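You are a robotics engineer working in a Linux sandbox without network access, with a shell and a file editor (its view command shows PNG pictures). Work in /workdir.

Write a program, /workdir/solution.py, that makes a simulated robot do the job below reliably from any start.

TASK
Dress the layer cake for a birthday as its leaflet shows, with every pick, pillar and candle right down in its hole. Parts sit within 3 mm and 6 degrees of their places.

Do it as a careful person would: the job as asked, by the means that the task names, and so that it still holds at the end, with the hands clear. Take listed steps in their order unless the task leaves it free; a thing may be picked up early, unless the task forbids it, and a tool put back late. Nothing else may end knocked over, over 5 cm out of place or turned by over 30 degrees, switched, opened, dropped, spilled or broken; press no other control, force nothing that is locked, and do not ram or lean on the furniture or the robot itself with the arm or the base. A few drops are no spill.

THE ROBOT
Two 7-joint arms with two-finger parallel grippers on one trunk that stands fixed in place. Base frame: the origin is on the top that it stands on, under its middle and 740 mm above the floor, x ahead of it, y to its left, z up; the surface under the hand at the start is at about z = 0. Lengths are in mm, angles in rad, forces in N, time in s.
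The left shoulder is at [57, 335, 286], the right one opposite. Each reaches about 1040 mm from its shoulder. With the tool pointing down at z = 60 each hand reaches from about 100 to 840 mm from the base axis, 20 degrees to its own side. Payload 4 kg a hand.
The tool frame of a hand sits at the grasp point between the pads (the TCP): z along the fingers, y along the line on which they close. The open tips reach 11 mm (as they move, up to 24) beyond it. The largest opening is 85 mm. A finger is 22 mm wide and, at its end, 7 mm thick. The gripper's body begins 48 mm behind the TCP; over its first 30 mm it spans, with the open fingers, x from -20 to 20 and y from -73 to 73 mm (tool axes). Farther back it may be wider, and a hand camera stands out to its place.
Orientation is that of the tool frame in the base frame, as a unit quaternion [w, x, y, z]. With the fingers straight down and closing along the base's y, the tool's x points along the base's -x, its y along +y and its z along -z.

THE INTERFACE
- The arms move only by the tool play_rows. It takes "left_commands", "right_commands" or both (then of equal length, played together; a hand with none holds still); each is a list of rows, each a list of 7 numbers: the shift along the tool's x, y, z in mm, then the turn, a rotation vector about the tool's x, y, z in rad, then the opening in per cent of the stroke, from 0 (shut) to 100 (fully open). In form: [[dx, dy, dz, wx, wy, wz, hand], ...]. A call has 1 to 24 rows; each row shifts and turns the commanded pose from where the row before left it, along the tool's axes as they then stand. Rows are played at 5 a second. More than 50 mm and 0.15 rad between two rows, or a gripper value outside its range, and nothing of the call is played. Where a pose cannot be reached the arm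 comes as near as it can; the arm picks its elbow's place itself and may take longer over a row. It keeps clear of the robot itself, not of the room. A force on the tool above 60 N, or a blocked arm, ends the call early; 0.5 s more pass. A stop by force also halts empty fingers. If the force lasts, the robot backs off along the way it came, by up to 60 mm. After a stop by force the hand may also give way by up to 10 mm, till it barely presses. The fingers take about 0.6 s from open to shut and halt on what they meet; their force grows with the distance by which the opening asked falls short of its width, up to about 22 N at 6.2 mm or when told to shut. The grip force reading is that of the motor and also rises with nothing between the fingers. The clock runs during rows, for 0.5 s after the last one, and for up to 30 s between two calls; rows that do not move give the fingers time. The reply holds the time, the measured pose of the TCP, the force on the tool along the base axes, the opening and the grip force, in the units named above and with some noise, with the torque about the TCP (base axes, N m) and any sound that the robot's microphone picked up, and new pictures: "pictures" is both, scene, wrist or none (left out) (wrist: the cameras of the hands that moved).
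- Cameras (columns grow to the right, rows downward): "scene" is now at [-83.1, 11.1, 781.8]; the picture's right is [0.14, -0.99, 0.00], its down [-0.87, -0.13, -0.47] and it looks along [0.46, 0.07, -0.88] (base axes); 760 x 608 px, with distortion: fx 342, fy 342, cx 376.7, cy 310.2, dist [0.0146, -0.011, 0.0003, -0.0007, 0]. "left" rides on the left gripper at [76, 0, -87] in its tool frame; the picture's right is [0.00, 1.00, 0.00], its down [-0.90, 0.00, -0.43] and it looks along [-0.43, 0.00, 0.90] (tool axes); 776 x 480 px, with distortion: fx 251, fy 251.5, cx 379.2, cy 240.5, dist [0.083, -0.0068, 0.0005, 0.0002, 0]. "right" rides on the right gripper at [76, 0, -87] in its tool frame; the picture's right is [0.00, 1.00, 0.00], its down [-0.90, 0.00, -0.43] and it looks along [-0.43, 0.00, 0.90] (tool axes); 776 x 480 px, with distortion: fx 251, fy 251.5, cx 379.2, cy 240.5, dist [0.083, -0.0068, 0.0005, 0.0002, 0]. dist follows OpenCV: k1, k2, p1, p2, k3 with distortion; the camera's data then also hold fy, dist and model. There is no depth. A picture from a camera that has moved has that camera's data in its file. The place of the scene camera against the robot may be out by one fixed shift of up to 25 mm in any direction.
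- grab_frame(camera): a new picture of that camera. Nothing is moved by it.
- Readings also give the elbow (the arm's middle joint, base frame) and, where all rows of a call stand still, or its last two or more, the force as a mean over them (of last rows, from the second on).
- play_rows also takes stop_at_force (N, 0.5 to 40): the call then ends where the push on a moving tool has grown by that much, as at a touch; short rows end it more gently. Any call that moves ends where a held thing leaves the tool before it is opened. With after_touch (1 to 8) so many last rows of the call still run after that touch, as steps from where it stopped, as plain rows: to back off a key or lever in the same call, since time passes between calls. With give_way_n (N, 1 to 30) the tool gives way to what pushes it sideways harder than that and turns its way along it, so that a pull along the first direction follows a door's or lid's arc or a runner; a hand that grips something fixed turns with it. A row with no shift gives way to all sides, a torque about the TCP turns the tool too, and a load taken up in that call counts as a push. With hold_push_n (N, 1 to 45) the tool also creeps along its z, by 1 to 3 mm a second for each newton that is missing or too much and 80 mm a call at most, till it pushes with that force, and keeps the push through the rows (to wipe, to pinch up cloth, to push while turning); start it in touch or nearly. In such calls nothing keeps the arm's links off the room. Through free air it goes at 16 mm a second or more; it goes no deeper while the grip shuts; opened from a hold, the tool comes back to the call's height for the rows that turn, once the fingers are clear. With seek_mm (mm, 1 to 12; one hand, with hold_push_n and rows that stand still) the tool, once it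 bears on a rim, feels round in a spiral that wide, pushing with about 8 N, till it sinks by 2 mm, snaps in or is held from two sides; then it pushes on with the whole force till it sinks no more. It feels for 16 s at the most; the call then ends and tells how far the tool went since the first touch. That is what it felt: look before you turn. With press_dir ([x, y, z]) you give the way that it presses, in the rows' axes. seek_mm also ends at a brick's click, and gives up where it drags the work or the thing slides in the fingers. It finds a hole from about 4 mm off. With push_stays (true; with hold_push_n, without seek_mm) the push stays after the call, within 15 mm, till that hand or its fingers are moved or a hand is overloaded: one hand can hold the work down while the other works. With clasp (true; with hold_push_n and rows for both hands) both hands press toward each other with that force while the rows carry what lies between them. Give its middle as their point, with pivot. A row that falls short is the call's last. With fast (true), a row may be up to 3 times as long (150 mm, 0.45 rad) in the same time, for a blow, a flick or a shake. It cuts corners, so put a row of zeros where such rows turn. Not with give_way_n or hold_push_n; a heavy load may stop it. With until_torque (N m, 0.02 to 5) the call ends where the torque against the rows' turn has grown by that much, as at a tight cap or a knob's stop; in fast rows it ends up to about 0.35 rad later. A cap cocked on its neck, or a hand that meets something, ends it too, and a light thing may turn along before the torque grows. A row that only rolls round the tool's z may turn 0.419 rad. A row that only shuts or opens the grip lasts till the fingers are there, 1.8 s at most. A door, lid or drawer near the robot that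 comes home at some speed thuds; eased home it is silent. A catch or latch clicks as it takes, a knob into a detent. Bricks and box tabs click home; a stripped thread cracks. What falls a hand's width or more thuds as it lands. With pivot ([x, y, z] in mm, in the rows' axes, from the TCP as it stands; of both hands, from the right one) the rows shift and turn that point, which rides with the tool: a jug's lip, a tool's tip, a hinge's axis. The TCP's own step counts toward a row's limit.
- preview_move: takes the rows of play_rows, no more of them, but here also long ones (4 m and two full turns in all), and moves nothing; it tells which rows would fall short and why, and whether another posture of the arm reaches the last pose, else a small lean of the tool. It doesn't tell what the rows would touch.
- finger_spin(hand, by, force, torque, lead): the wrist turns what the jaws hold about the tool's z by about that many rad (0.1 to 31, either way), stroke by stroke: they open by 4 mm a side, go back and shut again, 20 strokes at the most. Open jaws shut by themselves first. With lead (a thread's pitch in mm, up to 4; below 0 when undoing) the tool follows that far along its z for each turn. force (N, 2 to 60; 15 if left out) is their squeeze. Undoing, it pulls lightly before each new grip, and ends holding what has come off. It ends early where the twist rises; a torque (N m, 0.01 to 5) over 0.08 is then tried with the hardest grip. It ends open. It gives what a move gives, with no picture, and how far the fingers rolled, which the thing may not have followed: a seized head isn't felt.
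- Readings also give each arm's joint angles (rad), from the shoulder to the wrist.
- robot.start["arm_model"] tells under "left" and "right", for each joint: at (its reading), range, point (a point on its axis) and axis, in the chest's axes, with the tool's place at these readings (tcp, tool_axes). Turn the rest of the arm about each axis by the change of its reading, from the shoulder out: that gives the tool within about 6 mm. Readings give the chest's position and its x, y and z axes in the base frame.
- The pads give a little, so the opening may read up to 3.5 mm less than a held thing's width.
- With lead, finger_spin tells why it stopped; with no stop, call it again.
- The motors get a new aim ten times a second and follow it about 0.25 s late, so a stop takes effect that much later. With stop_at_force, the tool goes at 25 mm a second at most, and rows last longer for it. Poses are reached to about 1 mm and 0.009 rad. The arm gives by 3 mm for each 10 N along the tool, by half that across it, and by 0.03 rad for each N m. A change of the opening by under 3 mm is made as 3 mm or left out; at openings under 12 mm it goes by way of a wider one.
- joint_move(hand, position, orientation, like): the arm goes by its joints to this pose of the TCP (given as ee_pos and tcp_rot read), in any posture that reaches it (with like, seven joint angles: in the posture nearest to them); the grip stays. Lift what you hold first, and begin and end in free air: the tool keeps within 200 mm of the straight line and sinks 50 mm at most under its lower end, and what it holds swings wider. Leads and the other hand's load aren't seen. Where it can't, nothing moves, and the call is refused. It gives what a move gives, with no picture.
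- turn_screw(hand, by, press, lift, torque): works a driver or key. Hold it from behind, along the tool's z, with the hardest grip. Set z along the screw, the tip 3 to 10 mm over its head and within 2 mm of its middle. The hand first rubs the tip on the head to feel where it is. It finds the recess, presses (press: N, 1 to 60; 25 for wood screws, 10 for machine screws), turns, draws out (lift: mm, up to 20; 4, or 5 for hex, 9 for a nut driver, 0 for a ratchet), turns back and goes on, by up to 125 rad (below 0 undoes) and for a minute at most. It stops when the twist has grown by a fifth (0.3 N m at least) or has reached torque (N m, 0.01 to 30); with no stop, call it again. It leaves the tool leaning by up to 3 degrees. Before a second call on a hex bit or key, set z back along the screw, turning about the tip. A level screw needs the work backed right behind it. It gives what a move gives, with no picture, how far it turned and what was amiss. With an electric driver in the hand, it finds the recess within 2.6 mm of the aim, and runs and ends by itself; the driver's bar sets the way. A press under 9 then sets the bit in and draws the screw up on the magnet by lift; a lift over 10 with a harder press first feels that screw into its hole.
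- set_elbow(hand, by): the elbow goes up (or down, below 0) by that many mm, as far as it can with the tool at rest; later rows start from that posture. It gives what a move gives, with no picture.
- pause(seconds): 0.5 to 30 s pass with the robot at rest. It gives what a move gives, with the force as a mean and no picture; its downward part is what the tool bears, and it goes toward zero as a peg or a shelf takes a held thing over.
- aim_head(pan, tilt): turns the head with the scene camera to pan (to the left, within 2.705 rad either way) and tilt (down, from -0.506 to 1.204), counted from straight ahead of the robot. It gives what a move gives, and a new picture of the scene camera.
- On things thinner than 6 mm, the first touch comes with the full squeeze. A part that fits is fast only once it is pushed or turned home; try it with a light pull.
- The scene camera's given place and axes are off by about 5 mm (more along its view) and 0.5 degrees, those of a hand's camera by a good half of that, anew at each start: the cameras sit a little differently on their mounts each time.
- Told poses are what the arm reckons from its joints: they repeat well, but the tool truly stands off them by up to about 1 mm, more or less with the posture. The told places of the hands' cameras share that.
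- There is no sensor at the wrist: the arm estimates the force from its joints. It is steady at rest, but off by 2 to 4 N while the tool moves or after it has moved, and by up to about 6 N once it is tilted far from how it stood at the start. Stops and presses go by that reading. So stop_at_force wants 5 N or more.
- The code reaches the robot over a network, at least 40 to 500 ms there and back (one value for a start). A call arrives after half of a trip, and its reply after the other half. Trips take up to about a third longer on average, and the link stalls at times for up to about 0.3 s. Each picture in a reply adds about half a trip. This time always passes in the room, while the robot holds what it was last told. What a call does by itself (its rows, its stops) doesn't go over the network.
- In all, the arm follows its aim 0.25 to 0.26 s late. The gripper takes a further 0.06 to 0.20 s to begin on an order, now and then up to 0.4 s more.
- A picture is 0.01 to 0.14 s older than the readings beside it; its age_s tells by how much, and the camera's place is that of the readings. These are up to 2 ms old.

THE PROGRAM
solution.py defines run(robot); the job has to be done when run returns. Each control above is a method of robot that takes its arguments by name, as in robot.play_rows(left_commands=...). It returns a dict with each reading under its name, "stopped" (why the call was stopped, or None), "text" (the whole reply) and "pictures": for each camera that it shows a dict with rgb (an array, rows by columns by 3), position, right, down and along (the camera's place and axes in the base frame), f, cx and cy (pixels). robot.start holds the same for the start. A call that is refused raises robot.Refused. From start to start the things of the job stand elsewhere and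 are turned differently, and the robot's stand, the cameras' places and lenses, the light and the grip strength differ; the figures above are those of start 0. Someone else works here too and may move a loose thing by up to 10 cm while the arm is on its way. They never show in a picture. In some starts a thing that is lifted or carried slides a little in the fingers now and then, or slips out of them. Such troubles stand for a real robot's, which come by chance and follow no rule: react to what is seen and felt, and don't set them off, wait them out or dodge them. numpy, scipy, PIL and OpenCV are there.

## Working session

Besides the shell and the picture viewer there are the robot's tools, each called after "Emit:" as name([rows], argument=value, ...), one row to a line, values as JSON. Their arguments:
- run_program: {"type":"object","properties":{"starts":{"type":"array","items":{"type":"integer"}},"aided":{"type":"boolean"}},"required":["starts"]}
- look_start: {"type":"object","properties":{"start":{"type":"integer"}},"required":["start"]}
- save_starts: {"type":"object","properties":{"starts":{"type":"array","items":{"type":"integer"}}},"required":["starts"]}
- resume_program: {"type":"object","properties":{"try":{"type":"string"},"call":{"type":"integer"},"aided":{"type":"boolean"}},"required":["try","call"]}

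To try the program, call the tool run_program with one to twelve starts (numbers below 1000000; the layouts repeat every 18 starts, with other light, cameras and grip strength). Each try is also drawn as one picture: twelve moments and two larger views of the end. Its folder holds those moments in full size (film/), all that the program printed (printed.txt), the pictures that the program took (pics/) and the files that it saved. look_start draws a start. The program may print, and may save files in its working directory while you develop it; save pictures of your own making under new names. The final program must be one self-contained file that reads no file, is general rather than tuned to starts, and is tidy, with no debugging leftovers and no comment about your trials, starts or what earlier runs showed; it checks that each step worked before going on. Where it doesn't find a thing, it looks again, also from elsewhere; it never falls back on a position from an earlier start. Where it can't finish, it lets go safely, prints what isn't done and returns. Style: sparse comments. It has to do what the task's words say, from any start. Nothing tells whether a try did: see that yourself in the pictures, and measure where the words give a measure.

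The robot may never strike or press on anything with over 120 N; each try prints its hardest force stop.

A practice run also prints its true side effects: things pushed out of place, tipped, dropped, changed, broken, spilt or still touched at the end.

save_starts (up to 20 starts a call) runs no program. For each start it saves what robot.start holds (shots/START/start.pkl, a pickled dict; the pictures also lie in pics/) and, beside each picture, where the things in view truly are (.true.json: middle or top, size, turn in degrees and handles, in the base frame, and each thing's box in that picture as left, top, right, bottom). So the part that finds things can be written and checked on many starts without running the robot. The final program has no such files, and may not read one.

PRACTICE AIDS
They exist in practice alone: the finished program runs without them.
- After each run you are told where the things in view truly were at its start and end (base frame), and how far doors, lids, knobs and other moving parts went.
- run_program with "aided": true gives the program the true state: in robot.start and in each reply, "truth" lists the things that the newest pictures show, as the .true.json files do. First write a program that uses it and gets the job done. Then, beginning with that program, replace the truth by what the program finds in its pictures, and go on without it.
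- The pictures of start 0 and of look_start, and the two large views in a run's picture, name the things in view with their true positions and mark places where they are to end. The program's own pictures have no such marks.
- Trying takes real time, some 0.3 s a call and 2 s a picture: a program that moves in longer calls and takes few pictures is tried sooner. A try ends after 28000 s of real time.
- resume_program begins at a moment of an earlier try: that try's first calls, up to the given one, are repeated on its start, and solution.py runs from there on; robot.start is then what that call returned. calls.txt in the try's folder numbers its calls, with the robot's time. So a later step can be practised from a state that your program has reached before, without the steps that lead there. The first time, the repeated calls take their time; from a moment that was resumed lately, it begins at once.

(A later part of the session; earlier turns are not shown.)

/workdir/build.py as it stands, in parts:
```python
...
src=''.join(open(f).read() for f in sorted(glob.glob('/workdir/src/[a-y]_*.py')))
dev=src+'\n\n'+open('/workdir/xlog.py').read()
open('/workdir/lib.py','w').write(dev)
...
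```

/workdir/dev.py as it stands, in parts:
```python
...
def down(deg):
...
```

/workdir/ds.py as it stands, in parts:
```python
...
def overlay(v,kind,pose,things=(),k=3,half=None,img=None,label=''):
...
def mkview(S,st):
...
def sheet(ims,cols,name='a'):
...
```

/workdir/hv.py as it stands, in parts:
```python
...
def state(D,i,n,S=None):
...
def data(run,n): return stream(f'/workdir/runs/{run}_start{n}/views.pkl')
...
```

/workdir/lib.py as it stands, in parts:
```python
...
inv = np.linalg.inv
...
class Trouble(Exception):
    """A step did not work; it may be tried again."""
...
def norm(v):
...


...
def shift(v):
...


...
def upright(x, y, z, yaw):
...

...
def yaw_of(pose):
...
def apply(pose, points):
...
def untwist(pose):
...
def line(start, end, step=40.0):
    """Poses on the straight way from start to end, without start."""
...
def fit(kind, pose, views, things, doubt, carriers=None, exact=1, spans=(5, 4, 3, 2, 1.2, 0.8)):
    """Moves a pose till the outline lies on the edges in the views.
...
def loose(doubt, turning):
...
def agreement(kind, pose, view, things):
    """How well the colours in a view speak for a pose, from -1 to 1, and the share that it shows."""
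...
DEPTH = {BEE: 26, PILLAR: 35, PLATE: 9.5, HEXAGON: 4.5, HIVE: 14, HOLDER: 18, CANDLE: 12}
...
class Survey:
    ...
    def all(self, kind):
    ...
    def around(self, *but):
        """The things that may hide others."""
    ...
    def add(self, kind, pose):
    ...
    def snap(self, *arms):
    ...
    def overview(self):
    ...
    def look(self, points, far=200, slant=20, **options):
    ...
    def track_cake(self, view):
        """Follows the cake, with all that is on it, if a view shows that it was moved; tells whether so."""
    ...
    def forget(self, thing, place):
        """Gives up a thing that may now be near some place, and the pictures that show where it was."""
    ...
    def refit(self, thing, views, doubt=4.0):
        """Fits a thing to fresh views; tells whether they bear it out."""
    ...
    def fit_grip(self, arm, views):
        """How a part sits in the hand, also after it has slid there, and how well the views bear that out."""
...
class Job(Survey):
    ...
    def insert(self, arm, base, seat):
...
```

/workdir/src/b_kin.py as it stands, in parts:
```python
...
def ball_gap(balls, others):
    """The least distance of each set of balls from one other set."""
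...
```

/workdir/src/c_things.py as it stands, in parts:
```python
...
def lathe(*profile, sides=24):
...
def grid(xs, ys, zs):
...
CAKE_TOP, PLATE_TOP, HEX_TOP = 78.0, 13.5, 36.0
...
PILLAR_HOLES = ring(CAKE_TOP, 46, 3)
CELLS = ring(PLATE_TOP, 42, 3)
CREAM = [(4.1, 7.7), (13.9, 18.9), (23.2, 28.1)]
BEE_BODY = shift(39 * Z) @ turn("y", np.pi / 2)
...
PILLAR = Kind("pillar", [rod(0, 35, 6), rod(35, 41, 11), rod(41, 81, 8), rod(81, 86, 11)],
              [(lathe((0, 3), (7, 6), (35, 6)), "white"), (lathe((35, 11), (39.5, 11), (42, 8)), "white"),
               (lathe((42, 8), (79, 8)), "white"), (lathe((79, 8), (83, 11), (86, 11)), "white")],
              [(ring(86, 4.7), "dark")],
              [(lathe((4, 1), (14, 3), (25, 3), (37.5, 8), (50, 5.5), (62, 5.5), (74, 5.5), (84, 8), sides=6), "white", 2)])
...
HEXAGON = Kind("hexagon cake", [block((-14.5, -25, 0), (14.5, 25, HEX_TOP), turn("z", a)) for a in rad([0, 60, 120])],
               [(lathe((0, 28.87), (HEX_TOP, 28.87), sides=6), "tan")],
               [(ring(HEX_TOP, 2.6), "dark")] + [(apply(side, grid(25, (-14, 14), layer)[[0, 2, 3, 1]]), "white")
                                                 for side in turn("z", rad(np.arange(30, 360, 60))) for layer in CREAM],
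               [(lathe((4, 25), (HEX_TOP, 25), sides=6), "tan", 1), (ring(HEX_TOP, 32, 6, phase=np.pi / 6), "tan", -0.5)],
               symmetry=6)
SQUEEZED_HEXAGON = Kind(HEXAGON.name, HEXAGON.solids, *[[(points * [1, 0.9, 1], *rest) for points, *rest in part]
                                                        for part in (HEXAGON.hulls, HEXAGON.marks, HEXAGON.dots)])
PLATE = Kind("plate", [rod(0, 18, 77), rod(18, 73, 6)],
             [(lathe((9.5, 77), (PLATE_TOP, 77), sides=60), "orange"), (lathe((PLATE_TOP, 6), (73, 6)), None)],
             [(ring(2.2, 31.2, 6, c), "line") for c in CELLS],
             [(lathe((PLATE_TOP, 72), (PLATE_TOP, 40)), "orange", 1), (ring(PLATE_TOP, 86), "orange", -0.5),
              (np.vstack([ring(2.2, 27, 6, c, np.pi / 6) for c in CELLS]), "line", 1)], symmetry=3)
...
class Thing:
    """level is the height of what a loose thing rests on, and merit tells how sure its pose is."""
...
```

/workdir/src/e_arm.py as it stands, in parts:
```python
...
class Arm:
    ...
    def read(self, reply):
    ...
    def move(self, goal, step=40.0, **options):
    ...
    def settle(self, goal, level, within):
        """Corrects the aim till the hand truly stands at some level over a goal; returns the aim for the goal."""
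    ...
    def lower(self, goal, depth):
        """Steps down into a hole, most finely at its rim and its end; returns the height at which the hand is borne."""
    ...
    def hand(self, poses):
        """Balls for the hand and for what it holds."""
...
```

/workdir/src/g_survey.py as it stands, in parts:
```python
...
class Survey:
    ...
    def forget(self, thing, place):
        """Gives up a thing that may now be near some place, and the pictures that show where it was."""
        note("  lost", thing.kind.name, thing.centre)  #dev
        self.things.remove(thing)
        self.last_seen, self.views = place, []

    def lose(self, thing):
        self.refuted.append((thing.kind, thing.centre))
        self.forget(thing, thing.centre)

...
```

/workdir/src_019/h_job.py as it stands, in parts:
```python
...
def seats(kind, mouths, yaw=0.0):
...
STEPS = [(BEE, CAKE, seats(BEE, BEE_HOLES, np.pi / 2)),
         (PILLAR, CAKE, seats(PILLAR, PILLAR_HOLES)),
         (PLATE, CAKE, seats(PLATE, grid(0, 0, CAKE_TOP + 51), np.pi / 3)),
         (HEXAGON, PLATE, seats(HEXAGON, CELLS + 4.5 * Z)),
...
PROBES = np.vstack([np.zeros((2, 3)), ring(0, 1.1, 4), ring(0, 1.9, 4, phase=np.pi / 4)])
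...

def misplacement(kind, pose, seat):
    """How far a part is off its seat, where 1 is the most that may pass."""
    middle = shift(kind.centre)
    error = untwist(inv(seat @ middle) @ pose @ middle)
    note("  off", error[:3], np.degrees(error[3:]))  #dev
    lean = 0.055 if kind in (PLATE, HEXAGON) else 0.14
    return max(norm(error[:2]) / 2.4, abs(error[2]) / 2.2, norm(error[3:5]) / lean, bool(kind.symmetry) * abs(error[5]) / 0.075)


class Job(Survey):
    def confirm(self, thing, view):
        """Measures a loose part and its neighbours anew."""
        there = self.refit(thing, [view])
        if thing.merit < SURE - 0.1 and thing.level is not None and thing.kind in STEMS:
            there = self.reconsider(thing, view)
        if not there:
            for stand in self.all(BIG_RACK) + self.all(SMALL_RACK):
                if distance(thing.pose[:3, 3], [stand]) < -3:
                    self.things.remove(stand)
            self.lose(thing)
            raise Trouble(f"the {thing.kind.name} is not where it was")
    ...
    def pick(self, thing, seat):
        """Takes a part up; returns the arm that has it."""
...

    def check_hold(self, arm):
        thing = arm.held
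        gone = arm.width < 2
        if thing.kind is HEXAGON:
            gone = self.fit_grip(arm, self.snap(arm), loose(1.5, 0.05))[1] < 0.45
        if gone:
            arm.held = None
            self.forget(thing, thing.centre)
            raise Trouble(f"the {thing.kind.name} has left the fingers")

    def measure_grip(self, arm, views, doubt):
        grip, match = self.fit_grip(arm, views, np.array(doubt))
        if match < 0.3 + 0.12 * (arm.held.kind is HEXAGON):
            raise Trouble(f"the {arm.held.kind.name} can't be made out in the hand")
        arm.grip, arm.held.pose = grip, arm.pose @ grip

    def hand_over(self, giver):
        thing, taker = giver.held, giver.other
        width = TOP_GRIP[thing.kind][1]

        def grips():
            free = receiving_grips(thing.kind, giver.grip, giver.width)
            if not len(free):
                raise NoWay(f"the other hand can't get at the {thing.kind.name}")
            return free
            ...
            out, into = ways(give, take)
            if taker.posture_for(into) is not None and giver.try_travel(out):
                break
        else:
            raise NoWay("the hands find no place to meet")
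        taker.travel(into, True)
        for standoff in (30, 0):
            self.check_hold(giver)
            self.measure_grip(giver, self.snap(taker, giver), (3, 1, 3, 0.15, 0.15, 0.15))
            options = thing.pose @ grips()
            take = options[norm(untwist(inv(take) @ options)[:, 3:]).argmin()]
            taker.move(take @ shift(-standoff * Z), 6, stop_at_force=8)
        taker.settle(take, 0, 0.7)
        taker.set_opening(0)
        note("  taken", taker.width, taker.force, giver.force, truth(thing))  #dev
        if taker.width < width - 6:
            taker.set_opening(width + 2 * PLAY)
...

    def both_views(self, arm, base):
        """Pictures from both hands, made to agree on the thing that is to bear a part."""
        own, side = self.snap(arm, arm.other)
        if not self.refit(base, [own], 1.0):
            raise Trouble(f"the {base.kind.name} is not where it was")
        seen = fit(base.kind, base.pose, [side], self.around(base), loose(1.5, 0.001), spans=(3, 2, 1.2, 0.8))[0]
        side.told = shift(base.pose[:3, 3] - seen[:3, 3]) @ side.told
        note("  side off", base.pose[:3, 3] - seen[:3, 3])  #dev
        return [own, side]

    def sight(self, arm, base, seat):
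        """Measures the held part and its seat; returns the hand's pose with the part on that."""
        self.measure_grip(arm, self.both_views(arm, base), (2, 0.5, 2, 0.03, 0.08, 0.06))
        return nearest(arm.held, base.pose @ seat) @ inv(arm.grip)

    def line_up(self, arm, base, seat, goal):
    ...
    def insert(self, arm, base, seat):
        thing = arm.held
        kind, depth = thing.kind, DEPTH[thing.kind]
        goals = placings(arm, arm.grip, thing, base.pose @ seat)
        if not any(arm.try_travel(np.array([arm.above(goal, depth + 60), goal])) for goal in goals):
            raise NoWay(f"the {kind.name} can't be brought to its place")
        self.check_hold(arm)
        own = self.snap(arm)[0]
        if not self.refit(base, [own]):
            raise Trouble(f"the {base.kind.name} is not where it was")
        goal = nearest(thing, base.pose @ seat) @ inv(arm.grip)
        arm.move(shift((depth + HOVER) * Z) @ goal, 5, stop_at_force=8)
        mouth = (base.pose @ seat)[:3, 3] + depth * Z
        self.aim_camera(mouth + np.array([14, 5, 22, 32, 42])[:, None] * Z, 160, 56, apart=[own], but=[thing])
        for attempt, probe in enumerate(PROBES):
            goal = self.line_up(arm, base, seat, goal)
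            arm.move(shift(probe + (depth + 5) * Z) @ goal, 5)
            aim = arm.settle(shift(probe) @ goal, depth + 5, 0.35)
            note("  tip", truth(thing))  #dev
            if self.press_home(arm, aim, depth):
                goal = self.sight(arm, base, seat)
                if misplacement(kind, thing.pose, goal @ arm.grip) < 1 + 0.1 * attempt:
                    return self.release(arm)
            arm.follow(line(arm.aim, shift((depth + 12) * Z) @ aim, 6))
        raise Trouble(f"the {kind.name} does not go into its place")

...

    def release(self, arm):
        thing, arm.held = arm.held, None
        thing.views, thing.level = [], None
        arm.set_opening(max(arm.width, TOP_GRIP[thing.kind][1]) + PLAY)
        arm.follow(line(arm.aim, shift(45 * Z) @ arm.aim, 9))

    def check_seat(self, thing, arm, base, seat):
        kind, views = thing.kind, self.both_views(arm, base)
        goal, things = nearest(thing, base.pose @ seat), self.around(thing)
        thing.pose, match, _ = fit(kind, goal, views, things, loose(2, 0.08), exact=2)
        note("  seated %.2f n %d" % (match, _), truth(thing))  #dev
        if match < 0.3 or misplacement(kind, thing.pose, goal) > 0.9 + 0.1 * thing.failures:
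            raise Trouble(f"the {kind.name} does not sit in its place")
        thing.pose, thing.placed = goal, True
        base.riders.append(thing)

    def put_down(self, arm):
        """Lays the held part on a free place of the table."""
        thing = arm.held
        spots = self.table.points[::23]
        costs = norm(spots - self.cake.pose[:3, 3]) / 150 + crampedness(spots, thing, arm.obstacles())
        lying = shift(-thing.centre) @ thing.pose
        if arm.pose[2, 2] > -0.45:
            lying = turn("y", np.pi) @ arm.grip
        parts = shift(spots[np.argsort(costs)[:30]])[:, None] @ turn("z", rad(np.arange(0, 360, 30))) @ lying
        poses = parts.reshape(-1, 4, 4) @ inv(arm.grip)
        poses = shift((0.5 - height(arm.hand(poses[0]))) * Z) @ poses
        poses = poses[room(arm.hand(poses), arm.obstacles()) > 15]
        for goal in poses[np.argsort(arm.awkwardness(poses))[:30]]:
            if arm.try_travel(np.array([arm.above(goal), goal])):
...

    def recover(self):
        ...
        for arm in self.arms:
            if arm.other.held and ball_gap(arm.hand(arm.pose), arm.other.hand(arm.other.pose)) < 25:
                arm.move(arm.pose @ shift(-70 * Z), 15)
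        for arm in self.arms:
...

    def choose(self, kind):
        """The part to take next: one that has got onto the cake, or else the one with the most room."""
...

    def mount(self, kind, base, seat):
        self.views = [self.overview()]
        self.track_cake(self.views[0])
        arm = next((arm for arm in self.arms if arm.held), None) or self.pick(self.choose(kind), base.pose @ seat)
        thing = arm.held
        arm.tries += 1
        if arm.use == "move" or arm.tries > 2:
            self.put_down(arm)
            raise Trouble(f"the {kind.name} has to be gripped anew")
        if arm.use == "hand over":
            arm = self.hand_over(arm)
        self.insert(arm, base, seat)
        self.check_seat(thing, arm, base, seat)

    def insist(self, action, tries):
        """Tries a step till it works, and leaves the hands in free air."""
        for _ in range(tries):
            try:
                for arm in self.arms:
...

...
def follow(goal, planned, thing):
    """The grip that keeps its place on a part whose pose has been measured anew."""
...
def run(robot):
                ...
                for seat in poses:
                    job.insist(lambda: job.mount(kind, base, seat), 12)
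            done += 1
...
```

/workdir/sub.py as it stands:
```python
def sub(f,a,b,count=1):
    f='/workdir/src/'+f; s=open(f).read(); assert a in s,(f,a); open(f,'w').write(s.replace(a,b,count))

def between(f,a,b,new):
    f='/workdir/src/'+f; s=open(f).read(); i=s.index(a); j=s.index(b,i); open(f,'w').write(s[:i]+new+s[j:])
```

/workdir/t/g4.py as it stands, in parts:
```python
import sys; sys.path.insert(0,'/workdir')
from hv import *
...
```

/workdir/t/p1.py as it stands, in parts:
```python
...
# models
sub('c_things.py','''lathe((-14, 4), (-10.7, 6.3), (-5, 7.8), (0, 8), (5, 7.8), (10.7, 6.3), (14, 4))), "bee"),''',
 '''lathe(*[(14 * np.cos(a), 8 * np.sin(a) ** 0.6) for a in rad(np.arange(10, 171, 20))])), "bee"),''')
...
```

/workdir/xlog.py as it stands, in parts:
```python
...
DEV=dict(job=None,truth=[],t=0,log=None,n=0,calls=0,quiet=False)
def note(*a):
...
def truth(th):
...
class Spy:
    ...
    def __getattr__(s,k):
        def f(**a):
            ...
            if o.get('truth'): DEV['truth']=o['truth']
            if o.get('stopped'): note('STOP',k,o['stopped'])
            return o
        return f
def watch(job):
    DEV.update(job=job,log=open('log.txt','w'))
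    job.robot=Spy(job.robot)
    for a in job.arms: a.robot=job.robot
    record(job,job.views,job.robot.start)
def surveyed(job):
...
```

```bash
cd /workdir && cat > t/p2.py <<'E'
import sys; sys.path.insert(0,'/workdir')
from sub import *
sub('c_things.py','[(lathe((0, 28.87), (HEX_TOP, 28.87), sides=6), "tan")]','[(lathe((0, 28.7), (34.8, 28.7), (HEX_TOP, 27.5), sides=6), "tan")]')
sub('c_things.py','grid(25, (-14, 14), layer)','grid(24.85, (-14, 14), layer)')
sub('c_things.py','CREAM = [(4.1, 7.7), (13.9, 18.9), (23.2, 28.1)]','CREAM = [(4.2, 7.5), (14, 18.7), (23.2, 27.8)]')
E
python t/p2.py; python build.py; sed -i 's/^for af in.*/print(score(HEXAGON)); sys.exit()\n&/' t/g4.py; python t/g4.py; (for k in "[1,0.9,1]" "[.985,.895,1]"; do echo $k $(python t/g2.py HEXAGON "$k"); done) & (cd /workdir; for k in "[.985,0.89,.985]" "[.97,0.89,1]"; do echo $k $(python t/g2.py HEXAGON "$k"); done); wait
```

```text
16
0.7800517316395791
[1,0.9,1] 0.6805277839193847 [0.56 0.6 0.62 0.63 0.63]
[.985,0.89,.985] 0.6693972081541077 [0.54 0.56 0.58 0.59 0.61]
[.985,.895,1] 0.6792826937339773 [0.55 0.58 0.61 0.63 0.63]
[.97,0.89,1] 0.6502531916253856 [0.52 0.53 0.56 0.56 0.58]
```

```bash
cd /workdir && cat > t/p3.py <<'E'
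import sys; sys.path.insert(0,'/workdir')
from sub import *
f='h_job.py'
sub(f,'seats(PILLAR, PILLAR_HOLES))','seats(PILLAR, PILLAR_HOLES + 0.6 * Z))')
sub(f,'CAKE_TOP + 51)','CAKE_TOP + 51.6)')
between(f,'def misplacement','class Job','''def misplacement(kind, pose, seat):
    """How far a part is off its seat, where 1 is the most that may pass."""
    middle = shift(kind.centre)
    error = untwist(inv(seat @ middle) @ pose @ middle)
    note("  off", error[:3], np.degrees(error[3:]))  #dev
    lean = 0.055 if kind in (PLATE, HEXAGON) else 0.17
    return max(norm(error[:2]) / 3, abs(error[2]) / 2.8, norm(error[3:5]) / lean, bool(kind.symmetry) * abs(error[5]) / 0.09)


''')
sub(f,'''class Job(Survey):
''','''class Job(Survey):
    seat_in_doubt = False

''')
between(f,'    def check_hold','    def hand_over','''    def check_hold(self, arm):
        thing = arm.held
        gone = arm.width < 2
        if thing.kind is HEXAGON:
            views = self.snap(arm)
            gone = (agreement(HEXAGON, thing.pose, views[0], self.around(thing))[0] < 0
                    and self.fit_grip(arm, views)[1] < 0.45)
        if gone:
            arm.held = None
            self.forget(thing, thing.centre)
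            raise Trouble(f"the {thing.kind.name} has left the fingers")

    def measure_grip(self, arm, views):
        grip, match = self.fit_grip(arm, views)
        if match < 0.3 + 0.1 * (arm.held.kind is HEXAGON):
            raise Trouble(f"the {arm.held.kind.name} can't be made out in the hand")
        arm.grip, arm.held.pose = grip, arm.pose @ grip

''')
sub(f,'self.snap(taker, giver), (3, 1, 3, 0.15, 0.15, 0.15))','self.snap(taker, giver))')
sub(f,'self.both_views(arm, base), (2, 0.5, 2, 0.03, 0.08, 0.06))','self.both_views(arm, base))')
between(f,'        for attempt, probe in enumerate(PROBES)','    def release','''        self.seat_in_doubt = True
        for probe in PROBES:
            goal = self.line_up(arm, base, seat, goal)
            arm.move(shift(probe + (depth + 5) * Z) @ goal, 5)
            aim = arm.settle(shift(probe) @ goal, depth + 5, 0.35)
            note("  tip", truth(thing))  #dev
            if arm.lower(aim, depth) < 2.1:
                return self.release(arm)
            arm.follow(line(arm.aim, shift((depth + 12) * Z) @ aim, 6))
        raise Trouble(f"the {kind.name} does not go into its place")

''')
between(f,'    def check_seat','    def put_down','''    def check_seat(self, kind, base, seat, views):
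        """Notes what the views show on a seat; tells whether that is its part, right down."""
        goal = base.pose @ seat
        supposed = [thing for thing in self.all(kind) if not thing.placed and norm(thing.pose[:3, 3] - goal[:3, 3]) < 30]
        for thing in supposed:
            self.forget(thing, thing.centre)
        merit, pose = 0, goal
        for up in np.arange(0, DEPTH[kind] + 3, 4.5):
            if merit < 0.55:
                found, match, count = fit(kind, shift(up * Z) @ goal, views, self.around(), loose(2, 0.08), exact=2)
                merit, pose = max((merit, pose), (match * count / (count + 8) - 0.05 * (up > 0), found), key=lambda one: one[0])
        note("  seated %.2f n %d" % (merit, count), truth(Thing(kind, pose)))  #dev
        if merit < 0.33:
            return False
        thing = self.add(kind, pose)
        thing.failures = sum(other.failures for other in supposed)
        if misplacement(kind, pose, goal) < 0.95 + 0.05 * thing.failures:
            thing.pose, thing.placed = upright(*pose[:2, 3], goal[2, 3], yaw_of(pose)), True
            base.riders.append(thing)
            self.seat_in_doubt = False
        return thing.placed

    def check_seat_again(self, kind, base, seat):
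        near = apply(base.pose @ seat, np.vstack([kind.centre + DEPTH[kind] / 2 * Z, kind.balls[::5, :3]]))
        loose_parts = [thing for thing in self.all(kind) if not thing.placed]
        views = [self.look(near, 170, 30, but=loose_parts)]
        self.refit(base, views)
        views.append(self.look(near, 170, 50, apart=views, but=loose_parts))
        self.align(views[1], base)
        self.seat_in_doubt = False
        return self.check_seat(kind, base, seat, views)

''')
between(f,'    def both_views','    def sight','''    def align(self, view, base):
        """Shifts a view so that it shows a thing where that is known to be."""
        seen = fit(base.kind, base.pose, [view], self.around(base), loose(1.5, 0.001), spans=(3, 2, 1.2, 0.8))[0]
        view.told = shift(base.pose[:3, 3] - seen[:3, 3]) @ view.told
        note("  side off", base.pose[:3, 3] - seen[:3, 3])  #dev

    def both_views(self, arm, base):
        """Pictures from both hands, made to agree on the thing that is to bear a part."""
        own, side = self.snap(arm, arm.other)
        if not self.refit(base, [own], 1.0):
            raise Trouble(f"the {base.kind.name} is not where it was")
        self.align(side, base)
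        return [own, side]

''')
sub(f,'''            if arm.other.held and ball_gap(arm.hand(arm.pose), arm.other.hand(arm.other.pose)) < 25:
''','''            if arm.other.held and norm(arm.other.held.centre - arm.pose[:3, 3]) < 55:
''')
between(f,'    def mount','    def insist','''    def mount(self, kind, base, seat):
        self.views = [self.overview()]
        self.track_cake(self.views[0])
        arm = next((arm for arm in self.arms if arm.held), None)
        if not arm and self.seat_in_doubt and self.check_seat_again(kind, base, seat):
            return
        arm = arm or self.pick(self.choose(kind), base.pose @ seat)
        arm.tries += 1
        if arm.use == "move" or arm.tries > 2:
            self.put_down(arm)
            raise Trouble(f"the {kind.name} has to be gripped anew")
        if arm.use == "hand over":
            arm = self.hand_over(arm)
        self.insert(arm, base, seat)
        if not self.check_seat(kind, base, seat, self.both_views(arm, base)):
            raise Trouble(f"the {kind.name} does not sit in its place")

''')
sub(f,'job.mount(kind, base, seat), 12)','job.mount(kind, base, seat), 16)')
E
python t/p3.py; python - <<'E'
s=open('/workdir/xlog.py').read()
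s=s.replace("""            if o.get('stopped'): note('STOP',k,o['stopped'])
""","""            if o.get('stopped'):
                note('STOP',k,o['stopped'][:90])
                if 'blocked' in o['stopped'] or 'force' in o['stopped'] and 'asked' not in o['stopped']:
                    note('   at',{x:o[x] for x in o if x.endswith(('ee_pos','angles','ft_force'))},{x:a[x] for x in a if x in('position','like')})
                    DEV['job'].overview()
            for l in o.get('text','').splitlines():
                if l.lower().startswith(('sound','heard','microphone')) or 'thud' in l: note('SOUND',l[:150])
""")
open('/workdir/xlog.py','w').write(s)
E
python build.py; cat dry.py | head -60; grep -n "forget" src/*.py
```

```text
import lib,fake,time,sys
from ds import *
def surveyed_state(run,n):
    L=[l for l in open(f'/workdir/runs/{run}_start{n}/log.txt') if 'SURVEYED' in l][0]
    return load2(run,n,upto=int(L.split()[2])-1,first=int(L.split()[2])-1)
def dry(S,n,steps=None,verbose=False):
    F=fake.Fake(n%18); J=Job(F); J.things[:]=S.things; J.cake,J.leaflet=S.cake,S.leaflet; J.cake.placed=True
    c=J.all(NEXT_PLACE)[0].pose[:3,3]; fixed=[J.things[0],J.leaflet]
    J.table=Floor(0,lambda p:(distance(p+12*Z,fixed)>-6)&(norm(p)<850)&((p>c+12)&(p<c+WORK_PLACE))[...,:2].all(-1))
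    for k in J.cameras: vars(J.cameras[k]).update(vars(S.cameras[k]))
    rep=F.rep
    def rep2():
        o=rep(); o['pictures']=dict(o['pictures'])
        for a in J.arms:
            T=links(F.q[a.name],a.side)[-1]@CAMERA_IN_HAND; o['pictures'][a.name]=dict(o['pictures'][a.name],position=T[:3,3],along=T[:3,2],right=T[:3,0])
            if F.w[a.name]<1: o[a.name+'_gripper_width']=a.width if a.held else a.before-(18 if a.other.held else 9)
            else: a.before=round(F.w[a.name])
        return o
    F.rep=rep2
    lib.fit=lambda kind,pose,*a,**k:(pose,.8,100); lib.agreement=lambda *a:(.8,1); J.track_cake=lambda v:False
    J.search=lambda *a:None; J.lose=lambda t:None
    Arm.feel=lambda s,goal,h: s.play(goal[None]) if len(h) and h[-1]<0 else None
    log=[]; lib.note=lambda *a: (log.append(' '.join(map(str,a))), verbose and log[-1][:6] in('== bee','  plan') +('',) and print(log[-1][:150]), log[-1][:2]=='!!' and print(log[-1]))
    for kind,bearer,poses in steps or STEPS:
        for base in J.all(bearer):
            for seat in poses:
                t,c=F.t,time.process_time()
                try: J.insist(lambda:J.mount(kind,base,seat),5)
                except Trouble as e: print('FAIL %s %s'%(kind.name,e))
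                if verbose: print('   %s t %.0f cpu %.1f'%(kind.name,F.t-t,time.process_time()-c),F.n)
    J.insist(J.finish,2); print(n,'end',round(F.t),[a.pose[:3,3].round() for a in J.arms],'cpu',round(time.process_time()))
    return log,F
if __name__=='__main__':
    n=int(sys.argv[2]); dry(surveyed_state(sys.argv[1],n),n,verbose=len(sys.argv)>3)
src/g_survey.py:290:    def forget(self, thing, place):
src/g_survey.py:298:        self.forget(thing, thing.centre)
src/h_job.py:115:            self.forget(thing, thing.centre + way[3][:3, 3] - way[2][:3, 3])
src/h_job.py:130:            self.forget(thing, thing.centre)
src/h_job.py:246:            self.forget(thing, thing.centre)
src/h_job.py:289:                self.forget(thing, thing.centre)
```

```bash
cd /workdir && cat > t/p4.py <<'E'
import sys; sys.path.insert(0,'/workdir')
from sub import *
sub('g_survey.py','''        note("  lost", thing.kind.name, thing.centre)  #dev
''','')
sub('g_survey.py','''        self.refuted.append((thing.kind, thing.centre))
''','''        note("  lost", thing.kind.name, thing.centre)  #dev
        self.refuted.append((thing.kind, thing.centre))
''')
sub('h_job.py','''        if gone:
''','''        if gone:
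            note("  GONE", truth(thing))  #dev
''')
sub('h_job.py','''        self.seat_in_doubt = False
        return self.check_seat(kind, base, seat, views)''','''        return self.check_seat(kind, base, seat, views)''')
sub('h_job.py','''    def check_seat_again(self, kind, base, seat):
''','''    def check_seat_again(self, kind, base, seat):
        self.seat_in_doubt = False
''')
E
python t/p4.py; python build.py; python t/g2.py BEE | cut -c1-150
```

```text
0 45 old  0.53 new 0.48 w 16.0 y 0.8 roll -0.9 at [413.43 105.81 131.04] yaw 118 tilt 1
0 51 old  0.58 new 0.55 w 15.7 y 0.8 roll -1.1 at [413.48 106.46 127.52] yaw 119 tilt 0
0 69 old  0.70 new 0.73 w 16.0 y -0.3 roll -0.1 at [333.9  152.03 128.93] yaw 1 tilt 2
0 122 old  0.71 new 0.74 w 16.0 y 0.3 roll -0.4 at [334.2  152.19 127.59] yaw -0 tilt 1 TRUE [-0.2  -0.19 -1.59] yaw -180.0 tilt 2
0 210 old  0.60 new 0.68 w 16.0 y -0.3 roll -1.5 at [334.06 152.3  127.09] yaw -1 tilt 1
0 214 old  0.50 new 0.49 w 17.3 y 3.9 roll -18.9 at [338.43 157.07 127.24] yaw 1 tilt 22
0 216 old  0.56 new 0.47 w 17.3 y 2.0 roll -9.4 at [338.03 154.27 127.  ] yaw 1 tilt 13
0 218 old  0.58 new 0.58 w 17.3 y 4.3 roll -19.9 at [338.31 157.09 127.63] yaw 2 tilt 22
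0 220 old  0.58 new 0.57 w 17.3 y 4.4 roll -20.4 at [337.98 157.   128.33] yaw 3 tilt 21
0 222 old  0.57 new 0.57 w 17.3 y 4.1 roll -19.5 at [338.3  156.68 128.04] yaw 3 tilt 21
0 226 old  0.62 new 0.62 w 17.3 y 4.1 roll -19.0 at [337.37 156.75 126.53] yaw 2 tilt 20
0 228 old  0.61 new 0.62 w 16.6 y 4.1 roll -20.1 at [337.72 156.74 127.85] yaw 2 tilt 21
0 314 old  0.66 new 0.57 w 16.0 y 0.4 roll 1.3 at [255.28 106.43 126.77] yaw 61 tilt 1
0 320 old  0.69 new 0.68 w 15.7 y 0.3 roll 1.6 at [255.17 107.15 125.78] yaw 58 tilt 1
0 326 old  0.70 new 0.66 w 16.0 y 0.4 roll 1.8 at [254.37 107.31 126.06] yaw 58 tilt 1
0 332 old  0.62 new 0.60 w 16.0 y 0.3 roll 2.2 at [255.25 107.19 125.45] yaw 58 tilt 1
0 338 old  0.70 new 0.66 w 16.0 y 0.2 roll 2.3 at [254.73 107.49 126.53] yaw 59 tilt 1
0 344 old  0.68 new 0.68 w 16.0 y 0.2 roll 2.4 at [252.95 106.14 125.54] yaw 59 tilt 1
0 350 old  0.66 new 0.66 w 15.7 y 0.4 roll 2.0 at [254.58 105.29 127.88] yaw 59 tilt 1
0 356 old  0.69 new 0.67 w 16.0 y 0.3 roll 2.0 at [254.02 105.5  127.96] yaw 58 tilt 2
0 362 old  0.64 new 0.60 w 16.0 y 0.3 roll 1.8 at [251.84 105.83 126.42] yaw 59 tilt 2
0 370 old  0.58 new 0.48 w 15.7 y 0.4 roll 1.6 at [251.47 105.5  126.15] yaw 60 tilt 1
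0 376 old  0.70 new 0.70 w 15.7 y 0.4 roll 0.7 at [252.9  102.5  128.17] yaw 62 tilt 1
0 638 old  0.82 new 0.80 w 16.0 y 0.1 roll 0.8 at [253.22  13.38 129.5 ] yaw 121 tilt 1
0 687 old  0.66 new 0.67 w 16.0 y -0.4 roll 2.0 at [335.68 -32.89 128.18] yaw -179 tilt 1 TRUE [-0.68 -0.11 -1.18] yaw -179.0 tilt 1
0 771 old  0.58 new 0.58 w 16.6 y -2.4 roll 9.6 at [411.16  15.81 127.56] yaw -119 tilt 10 TRUE [-1.16  0.19 -1.56] yaw 60.0 tilt 14
0 773 old  0.56 new 0.61 w 16.6 y -2.3 roll 9.5 at [411.72  15.92 127.83] yaw -119 tilt 9 TRUE [-1.72  0.08 -0.83] yaw 61.0 tilt 15
0 779 old  0.58 new 0.55 w 16.6 y -2.5 roll 9.8 at [410.83  13.48 127.06] yaw -122 tilt 13 TRUE [-1.83 -0.48 -1.06] yaw 58.0 tilt 19
0 781 old  0.57 new 0.55 w 16.6 y -2.6 roll 10.2 at [411.47  13.67 127.87] yaw -123 tilt 13 TRUE [-2.47 -0.67 -0.87] yaw 57.0 tilt 20
0 783 old  0.57 new 0.56 w 16.6 y -2.7 roll 10.3 at [411.59  12.2  126.84] yaw -123 tilt 13 TRUE [-2.59 -1.2  -0.84] yaw 57.0 tilt 20
0 874 old  0.67 new 0.69 w 16.0 y -0.7 roll 0.7 at [412.69  15.16 127.1 ] yaw -120 tilt 1 TRUE [ 0.31  0.84 -1.1 ] yaw 60.0 tilt 1
0 880 old  0.65 new 0.69 w 16.0 y -0.6 roll 0.4 at [412.76  14.12 126.98] yaw -119 tilt 0 TRUE [ 0.24  0.88 -1.98] yaw 61.0 tilt 1
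0 886 old  0.67 new 0.70 w 15.7 y -0.3 roll 0.6 at [414.57  14.01 127.34] yaw -117 tilt 1 TRUE [ 0.43 -0.01 -1.34] yaw 63.0 tilt 1
0 892 old  0.67 new 0.71 w 15.7 y -0.6 roll 0.5 at [413.92  13.74 128.46] yaw -116 tilt 1 TRUE [ 0.08  0.26 -1.46] yaw 64.0 tilt 1
0 898 old  0.63 new 0.63 w 15.7 y -0.6 roll 0.1 at [415.31  13.64 128.81] yaw -112 tilt 2 TRUE [ 0.69  0.36 -1.81] yaw 68.0 tilt 1
0 904 old  0.65 new 0.72 w 15.7 y -0.4 roll 0.2 at [416.27  13.77 128.27] yaw -109 tilt 1 TRUE [ 0.73  0.23 -2.27] yaw 70.0 tilt 1
0 910 old  0.66 new 0.69 w 15.7 y -0.5 roll -0.1 at [416.47  11.8  127.81] yaw -109 tilt 2 TRUE [ 0.53  0.2  -1.81] yaw 71.0 tilt 1
0 916 old  0.64 new 0.71 w 15.7 y -0.5 roll 0.4 at [415.88  15.37 129.2 ] yaw -107 tilt 1 TRUE [ 0.12 -0.37 -2.2 ] yaw 73.0 tilt 1
1 46 old  0.47 new 0.46 w 16.1 y 0.6 roll -1.5 at [421.03 103.7  130.46] yaw 120 tilt 2
1 54 old  0.43 new 0.37 w 16.1 y 0.7 roll -1.2 at [423.02 103.15 130.99] yaw 121 tilt 1
1 60 old  0.48 new 0.48 w 16.1 y 0.3 roll -1.1 at [422.63 107.79 127.38] yaw 118 tilt 3
1 102 old  0.65 new 0.62 w 16.1 y 0.2 roll -0.9 at [421.86 102.11 129.43] yaw 119 tilt 2 TRUE [ 0.14 -0.11 -0.43] yaw 119.0 tilt 1
1 110 old  0.68 new 0.64 w 15.6 y 0.5 roll -0.2 at [422.01 103.68 127.84] yaw 114 tilt 1 TRUE [ 0.99 -0.68 -0.84] yaw 114.0 tilt 3
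1 130 old  0.53 new 0.56 w 16.1 y 0.3 roll -0.2 at [341.95 150.38 131.08] yaw -0 tilt 1
1 153 old  0.59 new 0.56 w 16.1 y 0.0 roll -0.0 at [264.27 104.92 128.55] yaw 58 tilt 1
1 180 old  0.81 new 0.73 w 16.1 y 0.8 roll -2.4 at [262.67  14.24 128.5 ] yaw 119 tilt 1
1 182 old  0.78 new 0.72 w 16.1 y 0.5 roll -1.8 at [263.22  13.49 129.51] yaw 118 tilt 1
1 190 old  0.75 new 0.69 w 15.6 y 0.4 roll -0.0 at [263.61  15.05 128.34] yaw 117 tilt 2
1 211 old  0.66 new 0.62 w 16.1 y -0.6 roll -0.2 at [339.55 -35.29 126.72] yaw -8 tilt 3 TRUE [ 0.45  0.29 -1.72] yaw -8.0 tilt 2
1 261 old  0.67 new 0.70 w 16.1 y 0.1 roll 1.8 at [421.48  12.51 126.74] yaw 58 tilt 1
1 265 old  0.62 new 0.59 w 16.1 y 0.1 roll 1.3 at [421.23  13.02 125.28] yaw 56 tilt 2
1 271 old  0.61 new 0.65 w 16.1 y 0.2 roll 1.8 at [420.87  12.27 125.79] yaw 55 tilt 3
2 96 old  0.68 new 0.74 w 16.0 y 0.1 roll 0.5 at [370.1  102.06 127.4 ] yaw -178 tilt 1 TRUE [ 0.9  -0.06 -1.4 ] yaw -178.0 tilt 2
2 102 old  0.73 new 0.75 w 16.0 y 0.3 roll 0.3 at [369.12 102.43 128.75] yaw 179 tilt 1 TRUE [ 0.88  0.57 -1.75] yaw 179.0 tilt 1
2 191 old  0.68 new 0.62 w 16.0 y 0.3 roll 0.1 at [290.81  54.76 126.29] yaw -118 tilt 1 TRUE [ 0.19  0.24 -2.29] yaw -118.0 tilt 1
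2 226 old  0.74 new 0.72 w 16.0 y 0.2 roll -1.5 at [294.64 -39.83 128.83] yaw 122 tilt 2
2 247 old  0.60 new 0.57 w 16.0 y 0.4 roll -0.1 at [374.67 -80.64 127.47] yaw -179 tilt 0
2 251 old  0.65 new 0.68 w 15.6 y 0.7 roll 0.1 at [374.02 -80.69 127.01] yaw -179 tilt 2
2 253 old  0.62 new 0.64 w 15.6 y 0.6 roll -0.1 at [374.78 -79.88 127.17] yaw -180 tilt 1
2 273 old  0.70 new 0.69 w 16.0 y 0.2 roll -0.7 at [375.47 -82.16 129.55] yaw -179 tilt 0
2 293 old  0.76 new 0.73 w 16.0 y -0.5 roll 1.8 at [454.22 -32.56 129.75] yaw 61 tilt 2
3 35 old  0.48 new 0.52 w 15.6 y 0.0 roll 0.1 at [244.2   35.61 129.94] yaw 55 tilt 1 TRUE [ 0.8   0.39 -0.94] yaw -125.0 tilt 0
3 68 old  0.53 new 0.53 w 16.0 y 0.6 roll -1.8 at [235.94 -55.68 127.56] yaw 115 tilt 1
3 88 old  0.48 new 0.54 w 16.4 y -2.5 roll 9.6 at [234.27 -56.45 129.56] yaw -65 tilt 10
3 90 old  0.43 new 0.55 w 16.4 y -2.4 roll 9.7 at [234.31 -55.83 128.33] yaw -66 tilt 10
3 92 old  0.54 new 0.57 w 16.4 y -2.2 roll 9.0 at [234.9  -55.75 128.51] yaw -66 tilt 9
3 94 old  0.52 new 0.54 w 16.4 y -2.1 roll 10.1 at [234.89 -55.62 128.01] yaw -67 tilt 9
3 96 old  0.54 new 0.56 w 16.4 y -0.1 roll 0.3 at [236.6  -53.87 127.7 ] yaw -67 tilt 2
3 98 old  0.56 new 0.54 w 16.0 y -0.0 roll 0.3 at [237.56 -53.49 128.33] yaw -68 tilt 2
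3 100 old  0.54 new 0.53 w 16.0 y -0.2 roll 0.3 at [236.92 -53.27 127.68] yaw -69 tilt 2
3 102 old  0.55 new 0.56 w 16.0 y -0.3 roll 1.7 at [236.87 -52.81 128.53] yaw -68 tilt 1
3 104 old  0.58 new 0.58 w 16.0 y -0.2 roll 1.1 at [236.63 -54.44 127.69] yaw -68 tilt 2
3 131 old  0.66 new 0.70 w 16.0 y 0.9 roll -0.6 at [ 306.97 -108.39  129.94] yaw 174 tilt 2
3 149 old  0.67 new 0.65 w 16.0 y 0.2 roll -0.1 at [393.57 -69.67 128.13] yaw 54 tilt 1 TRUE [ 0.43  0.67 -2.13] yaw 54.0 tilt 1
3 180 old  0.75 new 0.77 w 16.0 y 0.5 roll 1.3 at [403.33  20.75 128.15] yaw 110 tilt 1
3 220 old  0.72 new 0.67 w 16.0 y -1.0 roll 1.7 at [330.11  73.62 127.9 ] yaw -6 tilt 1
4 78 old  0.59 new 0.49 w 19.6 y 0.5 roll 0.6 at [391.36 156.07 130.8 ] yaw 156 tilt 1 TRUE [ 0.64 -0.07 -1.8 ] yaw -45.0 tilt 2
4 84 old  0.57 new 0.64 w 15.7 y 0.3 roll -0.2 at [392.62 155.95 128.72] yaw 152 tilt 1 TRUE [ 0.38  0.05 -1.72] yaw -28.0 tilt 1
4 99 old  0.59 new 0.66 w 16.0 y 0.5 roll -0.4 at [300.02 158.33 126.49] yaw 29 tilt 1
4 118 old  0.49 new 0.52 w 16.0 y 0.9 roll -1.1 at [251.77  77.49 126.86] yaw 94 tilt 2
4 124 old  0.51 new 0.47 w 16.0 y 0.9 roll -1.4 at [251.56  76.98 127.78] yaw 92 tilt 0
4 130 old  0.44 new 0.42 w 15.7 y 0.8 roll -0.5 at [252.28  81.93 126.49] yaw 88 tilt 11
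4 132 old  0.43 new 0.38 w 15.7 y 0.4 roll 1.8 at [253.4   79.14 126.27] yaw 87 tilt 4
4 134 old  0.45 new 0.45 w 15.7 y 0.6 roll -0.5 at [253.76  81.25 126.41] yaw 87 tilt 11
4 136 old  0.43 new 0.44 w 15.7 y 0.7 roll -0.4 at [253.3   80.25 126.3 ] yaw 86 tilt 10
4 138 old  0.43 new 0.41 w 15.7 y 0.5 roll -1.7 at [252.75  80.74 126.43] yaw 87 tilt 11
4 140 old  0.45 new 0.45 w 15.7 y 0.6 roll -0.6 at [252.93  80.81 126.21] yaw 87 tilt 11
4 142 old  0.45 new 0.45 w 15.7 y 0.6 roll -0.4 at [252.41  79.93 126.08] yaw 86 tilt 11
4 144 old  0.45 new 0.46 w 15.7 y 0.7 roll -0.4 at [252.45  79.82 125.97] yaw 86 tilt 10
4 150 old  0.70 new 0.56 w 15.7 y 0.6 roll -0.7 at [251.64  75.9  126.31] yaw 87 tilt 2
4 166 old  0.67 new 0.60 w 16.0 y -0.3 roll 1.4 at [297.6   -1.7  127.23] yaw -31 tilt 1 TRUE [-0.6  -0.3  -1.23] yaw 149.0 tilt 1
4 200 old  0.59 new 0.65 w 16.0 y -0.4 roll -0.2 at [389.68  -3.84 128.27] yaw 27 tilt 1 TRUE [ 0.32  0.84 -1.27] yaw -153.0 tilt 2
4 231 old  0.53 new 0.42 w 16.7 y -0.3 roll -0.5 at [435.16  73.15 125.2 ] yaw -93 tilt 11
4 233 old  0.55 new 0.51 w 16.7 y -0.3 roll -0.7 at [434.86  72.96 126.31] yaw -93 tilt 9
4 235 old  0.56 new 0.51 w 16.7 y -0.2 roll -0.6 at [434.86  72.78 125.23] yaw -93 tilt 10
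4 237 old  0.57 new 0.51 w 16.7 y -0.1 roll -0.7 at [434.89  72.82 125.08] yaw -93 tilt 10
4 239 old  0.57 new 0.49 w 16.7 y -0.2 roll -0.5 at [434.57  74.52 126.33] yaw -94 tilt 1
4 243 old  0.60 new 0.55 w 17.3 y -0.2 roll -1.6 at [434.72  75.03 129.97] yaw -94 tilt 6
5 48 old  0.68 new 0.67 w 15.6 y 0.1 roll 0.4 at [364.9   59.11 128.56] yaw -60 tilt 1 TRUE [ 0.1  -1.11 -1.56] yaw 120.0 tilt 1
5 96 old  0.58 new 0.61 w 15.9 y -0.6 roll -0.2 at [283.33 101.51 127.53] yaw 179 tilt 0
5 198 old  0.69 new 0.64 w 15.9 y -0.7 roll 2.1 at [205.21  56.74 128.28] yaw 62 tilt 0
5 214 old  0.56 new 0.60 w 15.9 y -0.2 roll -1.4 at [203.38 -33.59 126.23] yaw 119 tilt 2
5 220 old  0.62 new 0.59 w 15.9 y -0.4 roll -0.7 at [204.21 -34.47 127.54] yaw 116 tilt 1
5 296 old  0.59 new 0.57 w 15.6 y 0.1 roll 0.7 at [283.75 -79.85 126.69] yaw -2 tilt 1
0.596273362317161 [0.37 0.38 0.41 0.42 0.42]
```

```bash
cd /workdir && grep -h "taken" runs/019_start*/log.txt | awk '{print $5}' | sort -n | uniq -c | tr '\n' ' '; cat > t/g5.py <<'E'
import sys; sys.path.insert(0,'/workdir')
from hv import *
lib.DEV['quiet']=True
ims=[]
for a in sys.argv[2:]:
    n,i=map(int,a.split(':')); D=data(sys.argv[1],n); S=state(D,i-1,n); arm=next(a for a in S.arms if a.held)
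    vs=[mkview(S,D[i-2]),mkview(S,D[i-1])]; L=open(f'runs/{sys.argv[1]}_start{n}/log.txt').read().splitlines()
    so=next((k for k in L if 'side off' in k and int(k.split()[2])==i),None)
    if so: vs[1].told=shift([float(x) for x in so[so.index('[')+1:so.index(']')].split()])@vs[1].told
    g,m=S.fit_grip(arm,vs); k=SQUEEZED_HEXAGON if arm.held.kind is HEXAGON else arm.held.kind
    for v in vs: ims.append(overlay(v,k,arm.pose@g,S.around(arm.held),img=330,label=a+' %.2f'%m)[:330,:330])
sheet(ims,4)
E
python t/g5.py 019 4:134 4:231 1:46 0:45 0:779 3:35
```

```text
      3 14.8       2 15.6       5 15.9      24 16.0       8 16.1       2 16.4       1 16.7       1 17.3       1 18.2       1 18.3       1 18.7       1 18.9       1 19.1       1 19.5       1 19.6       1 20.0 
```

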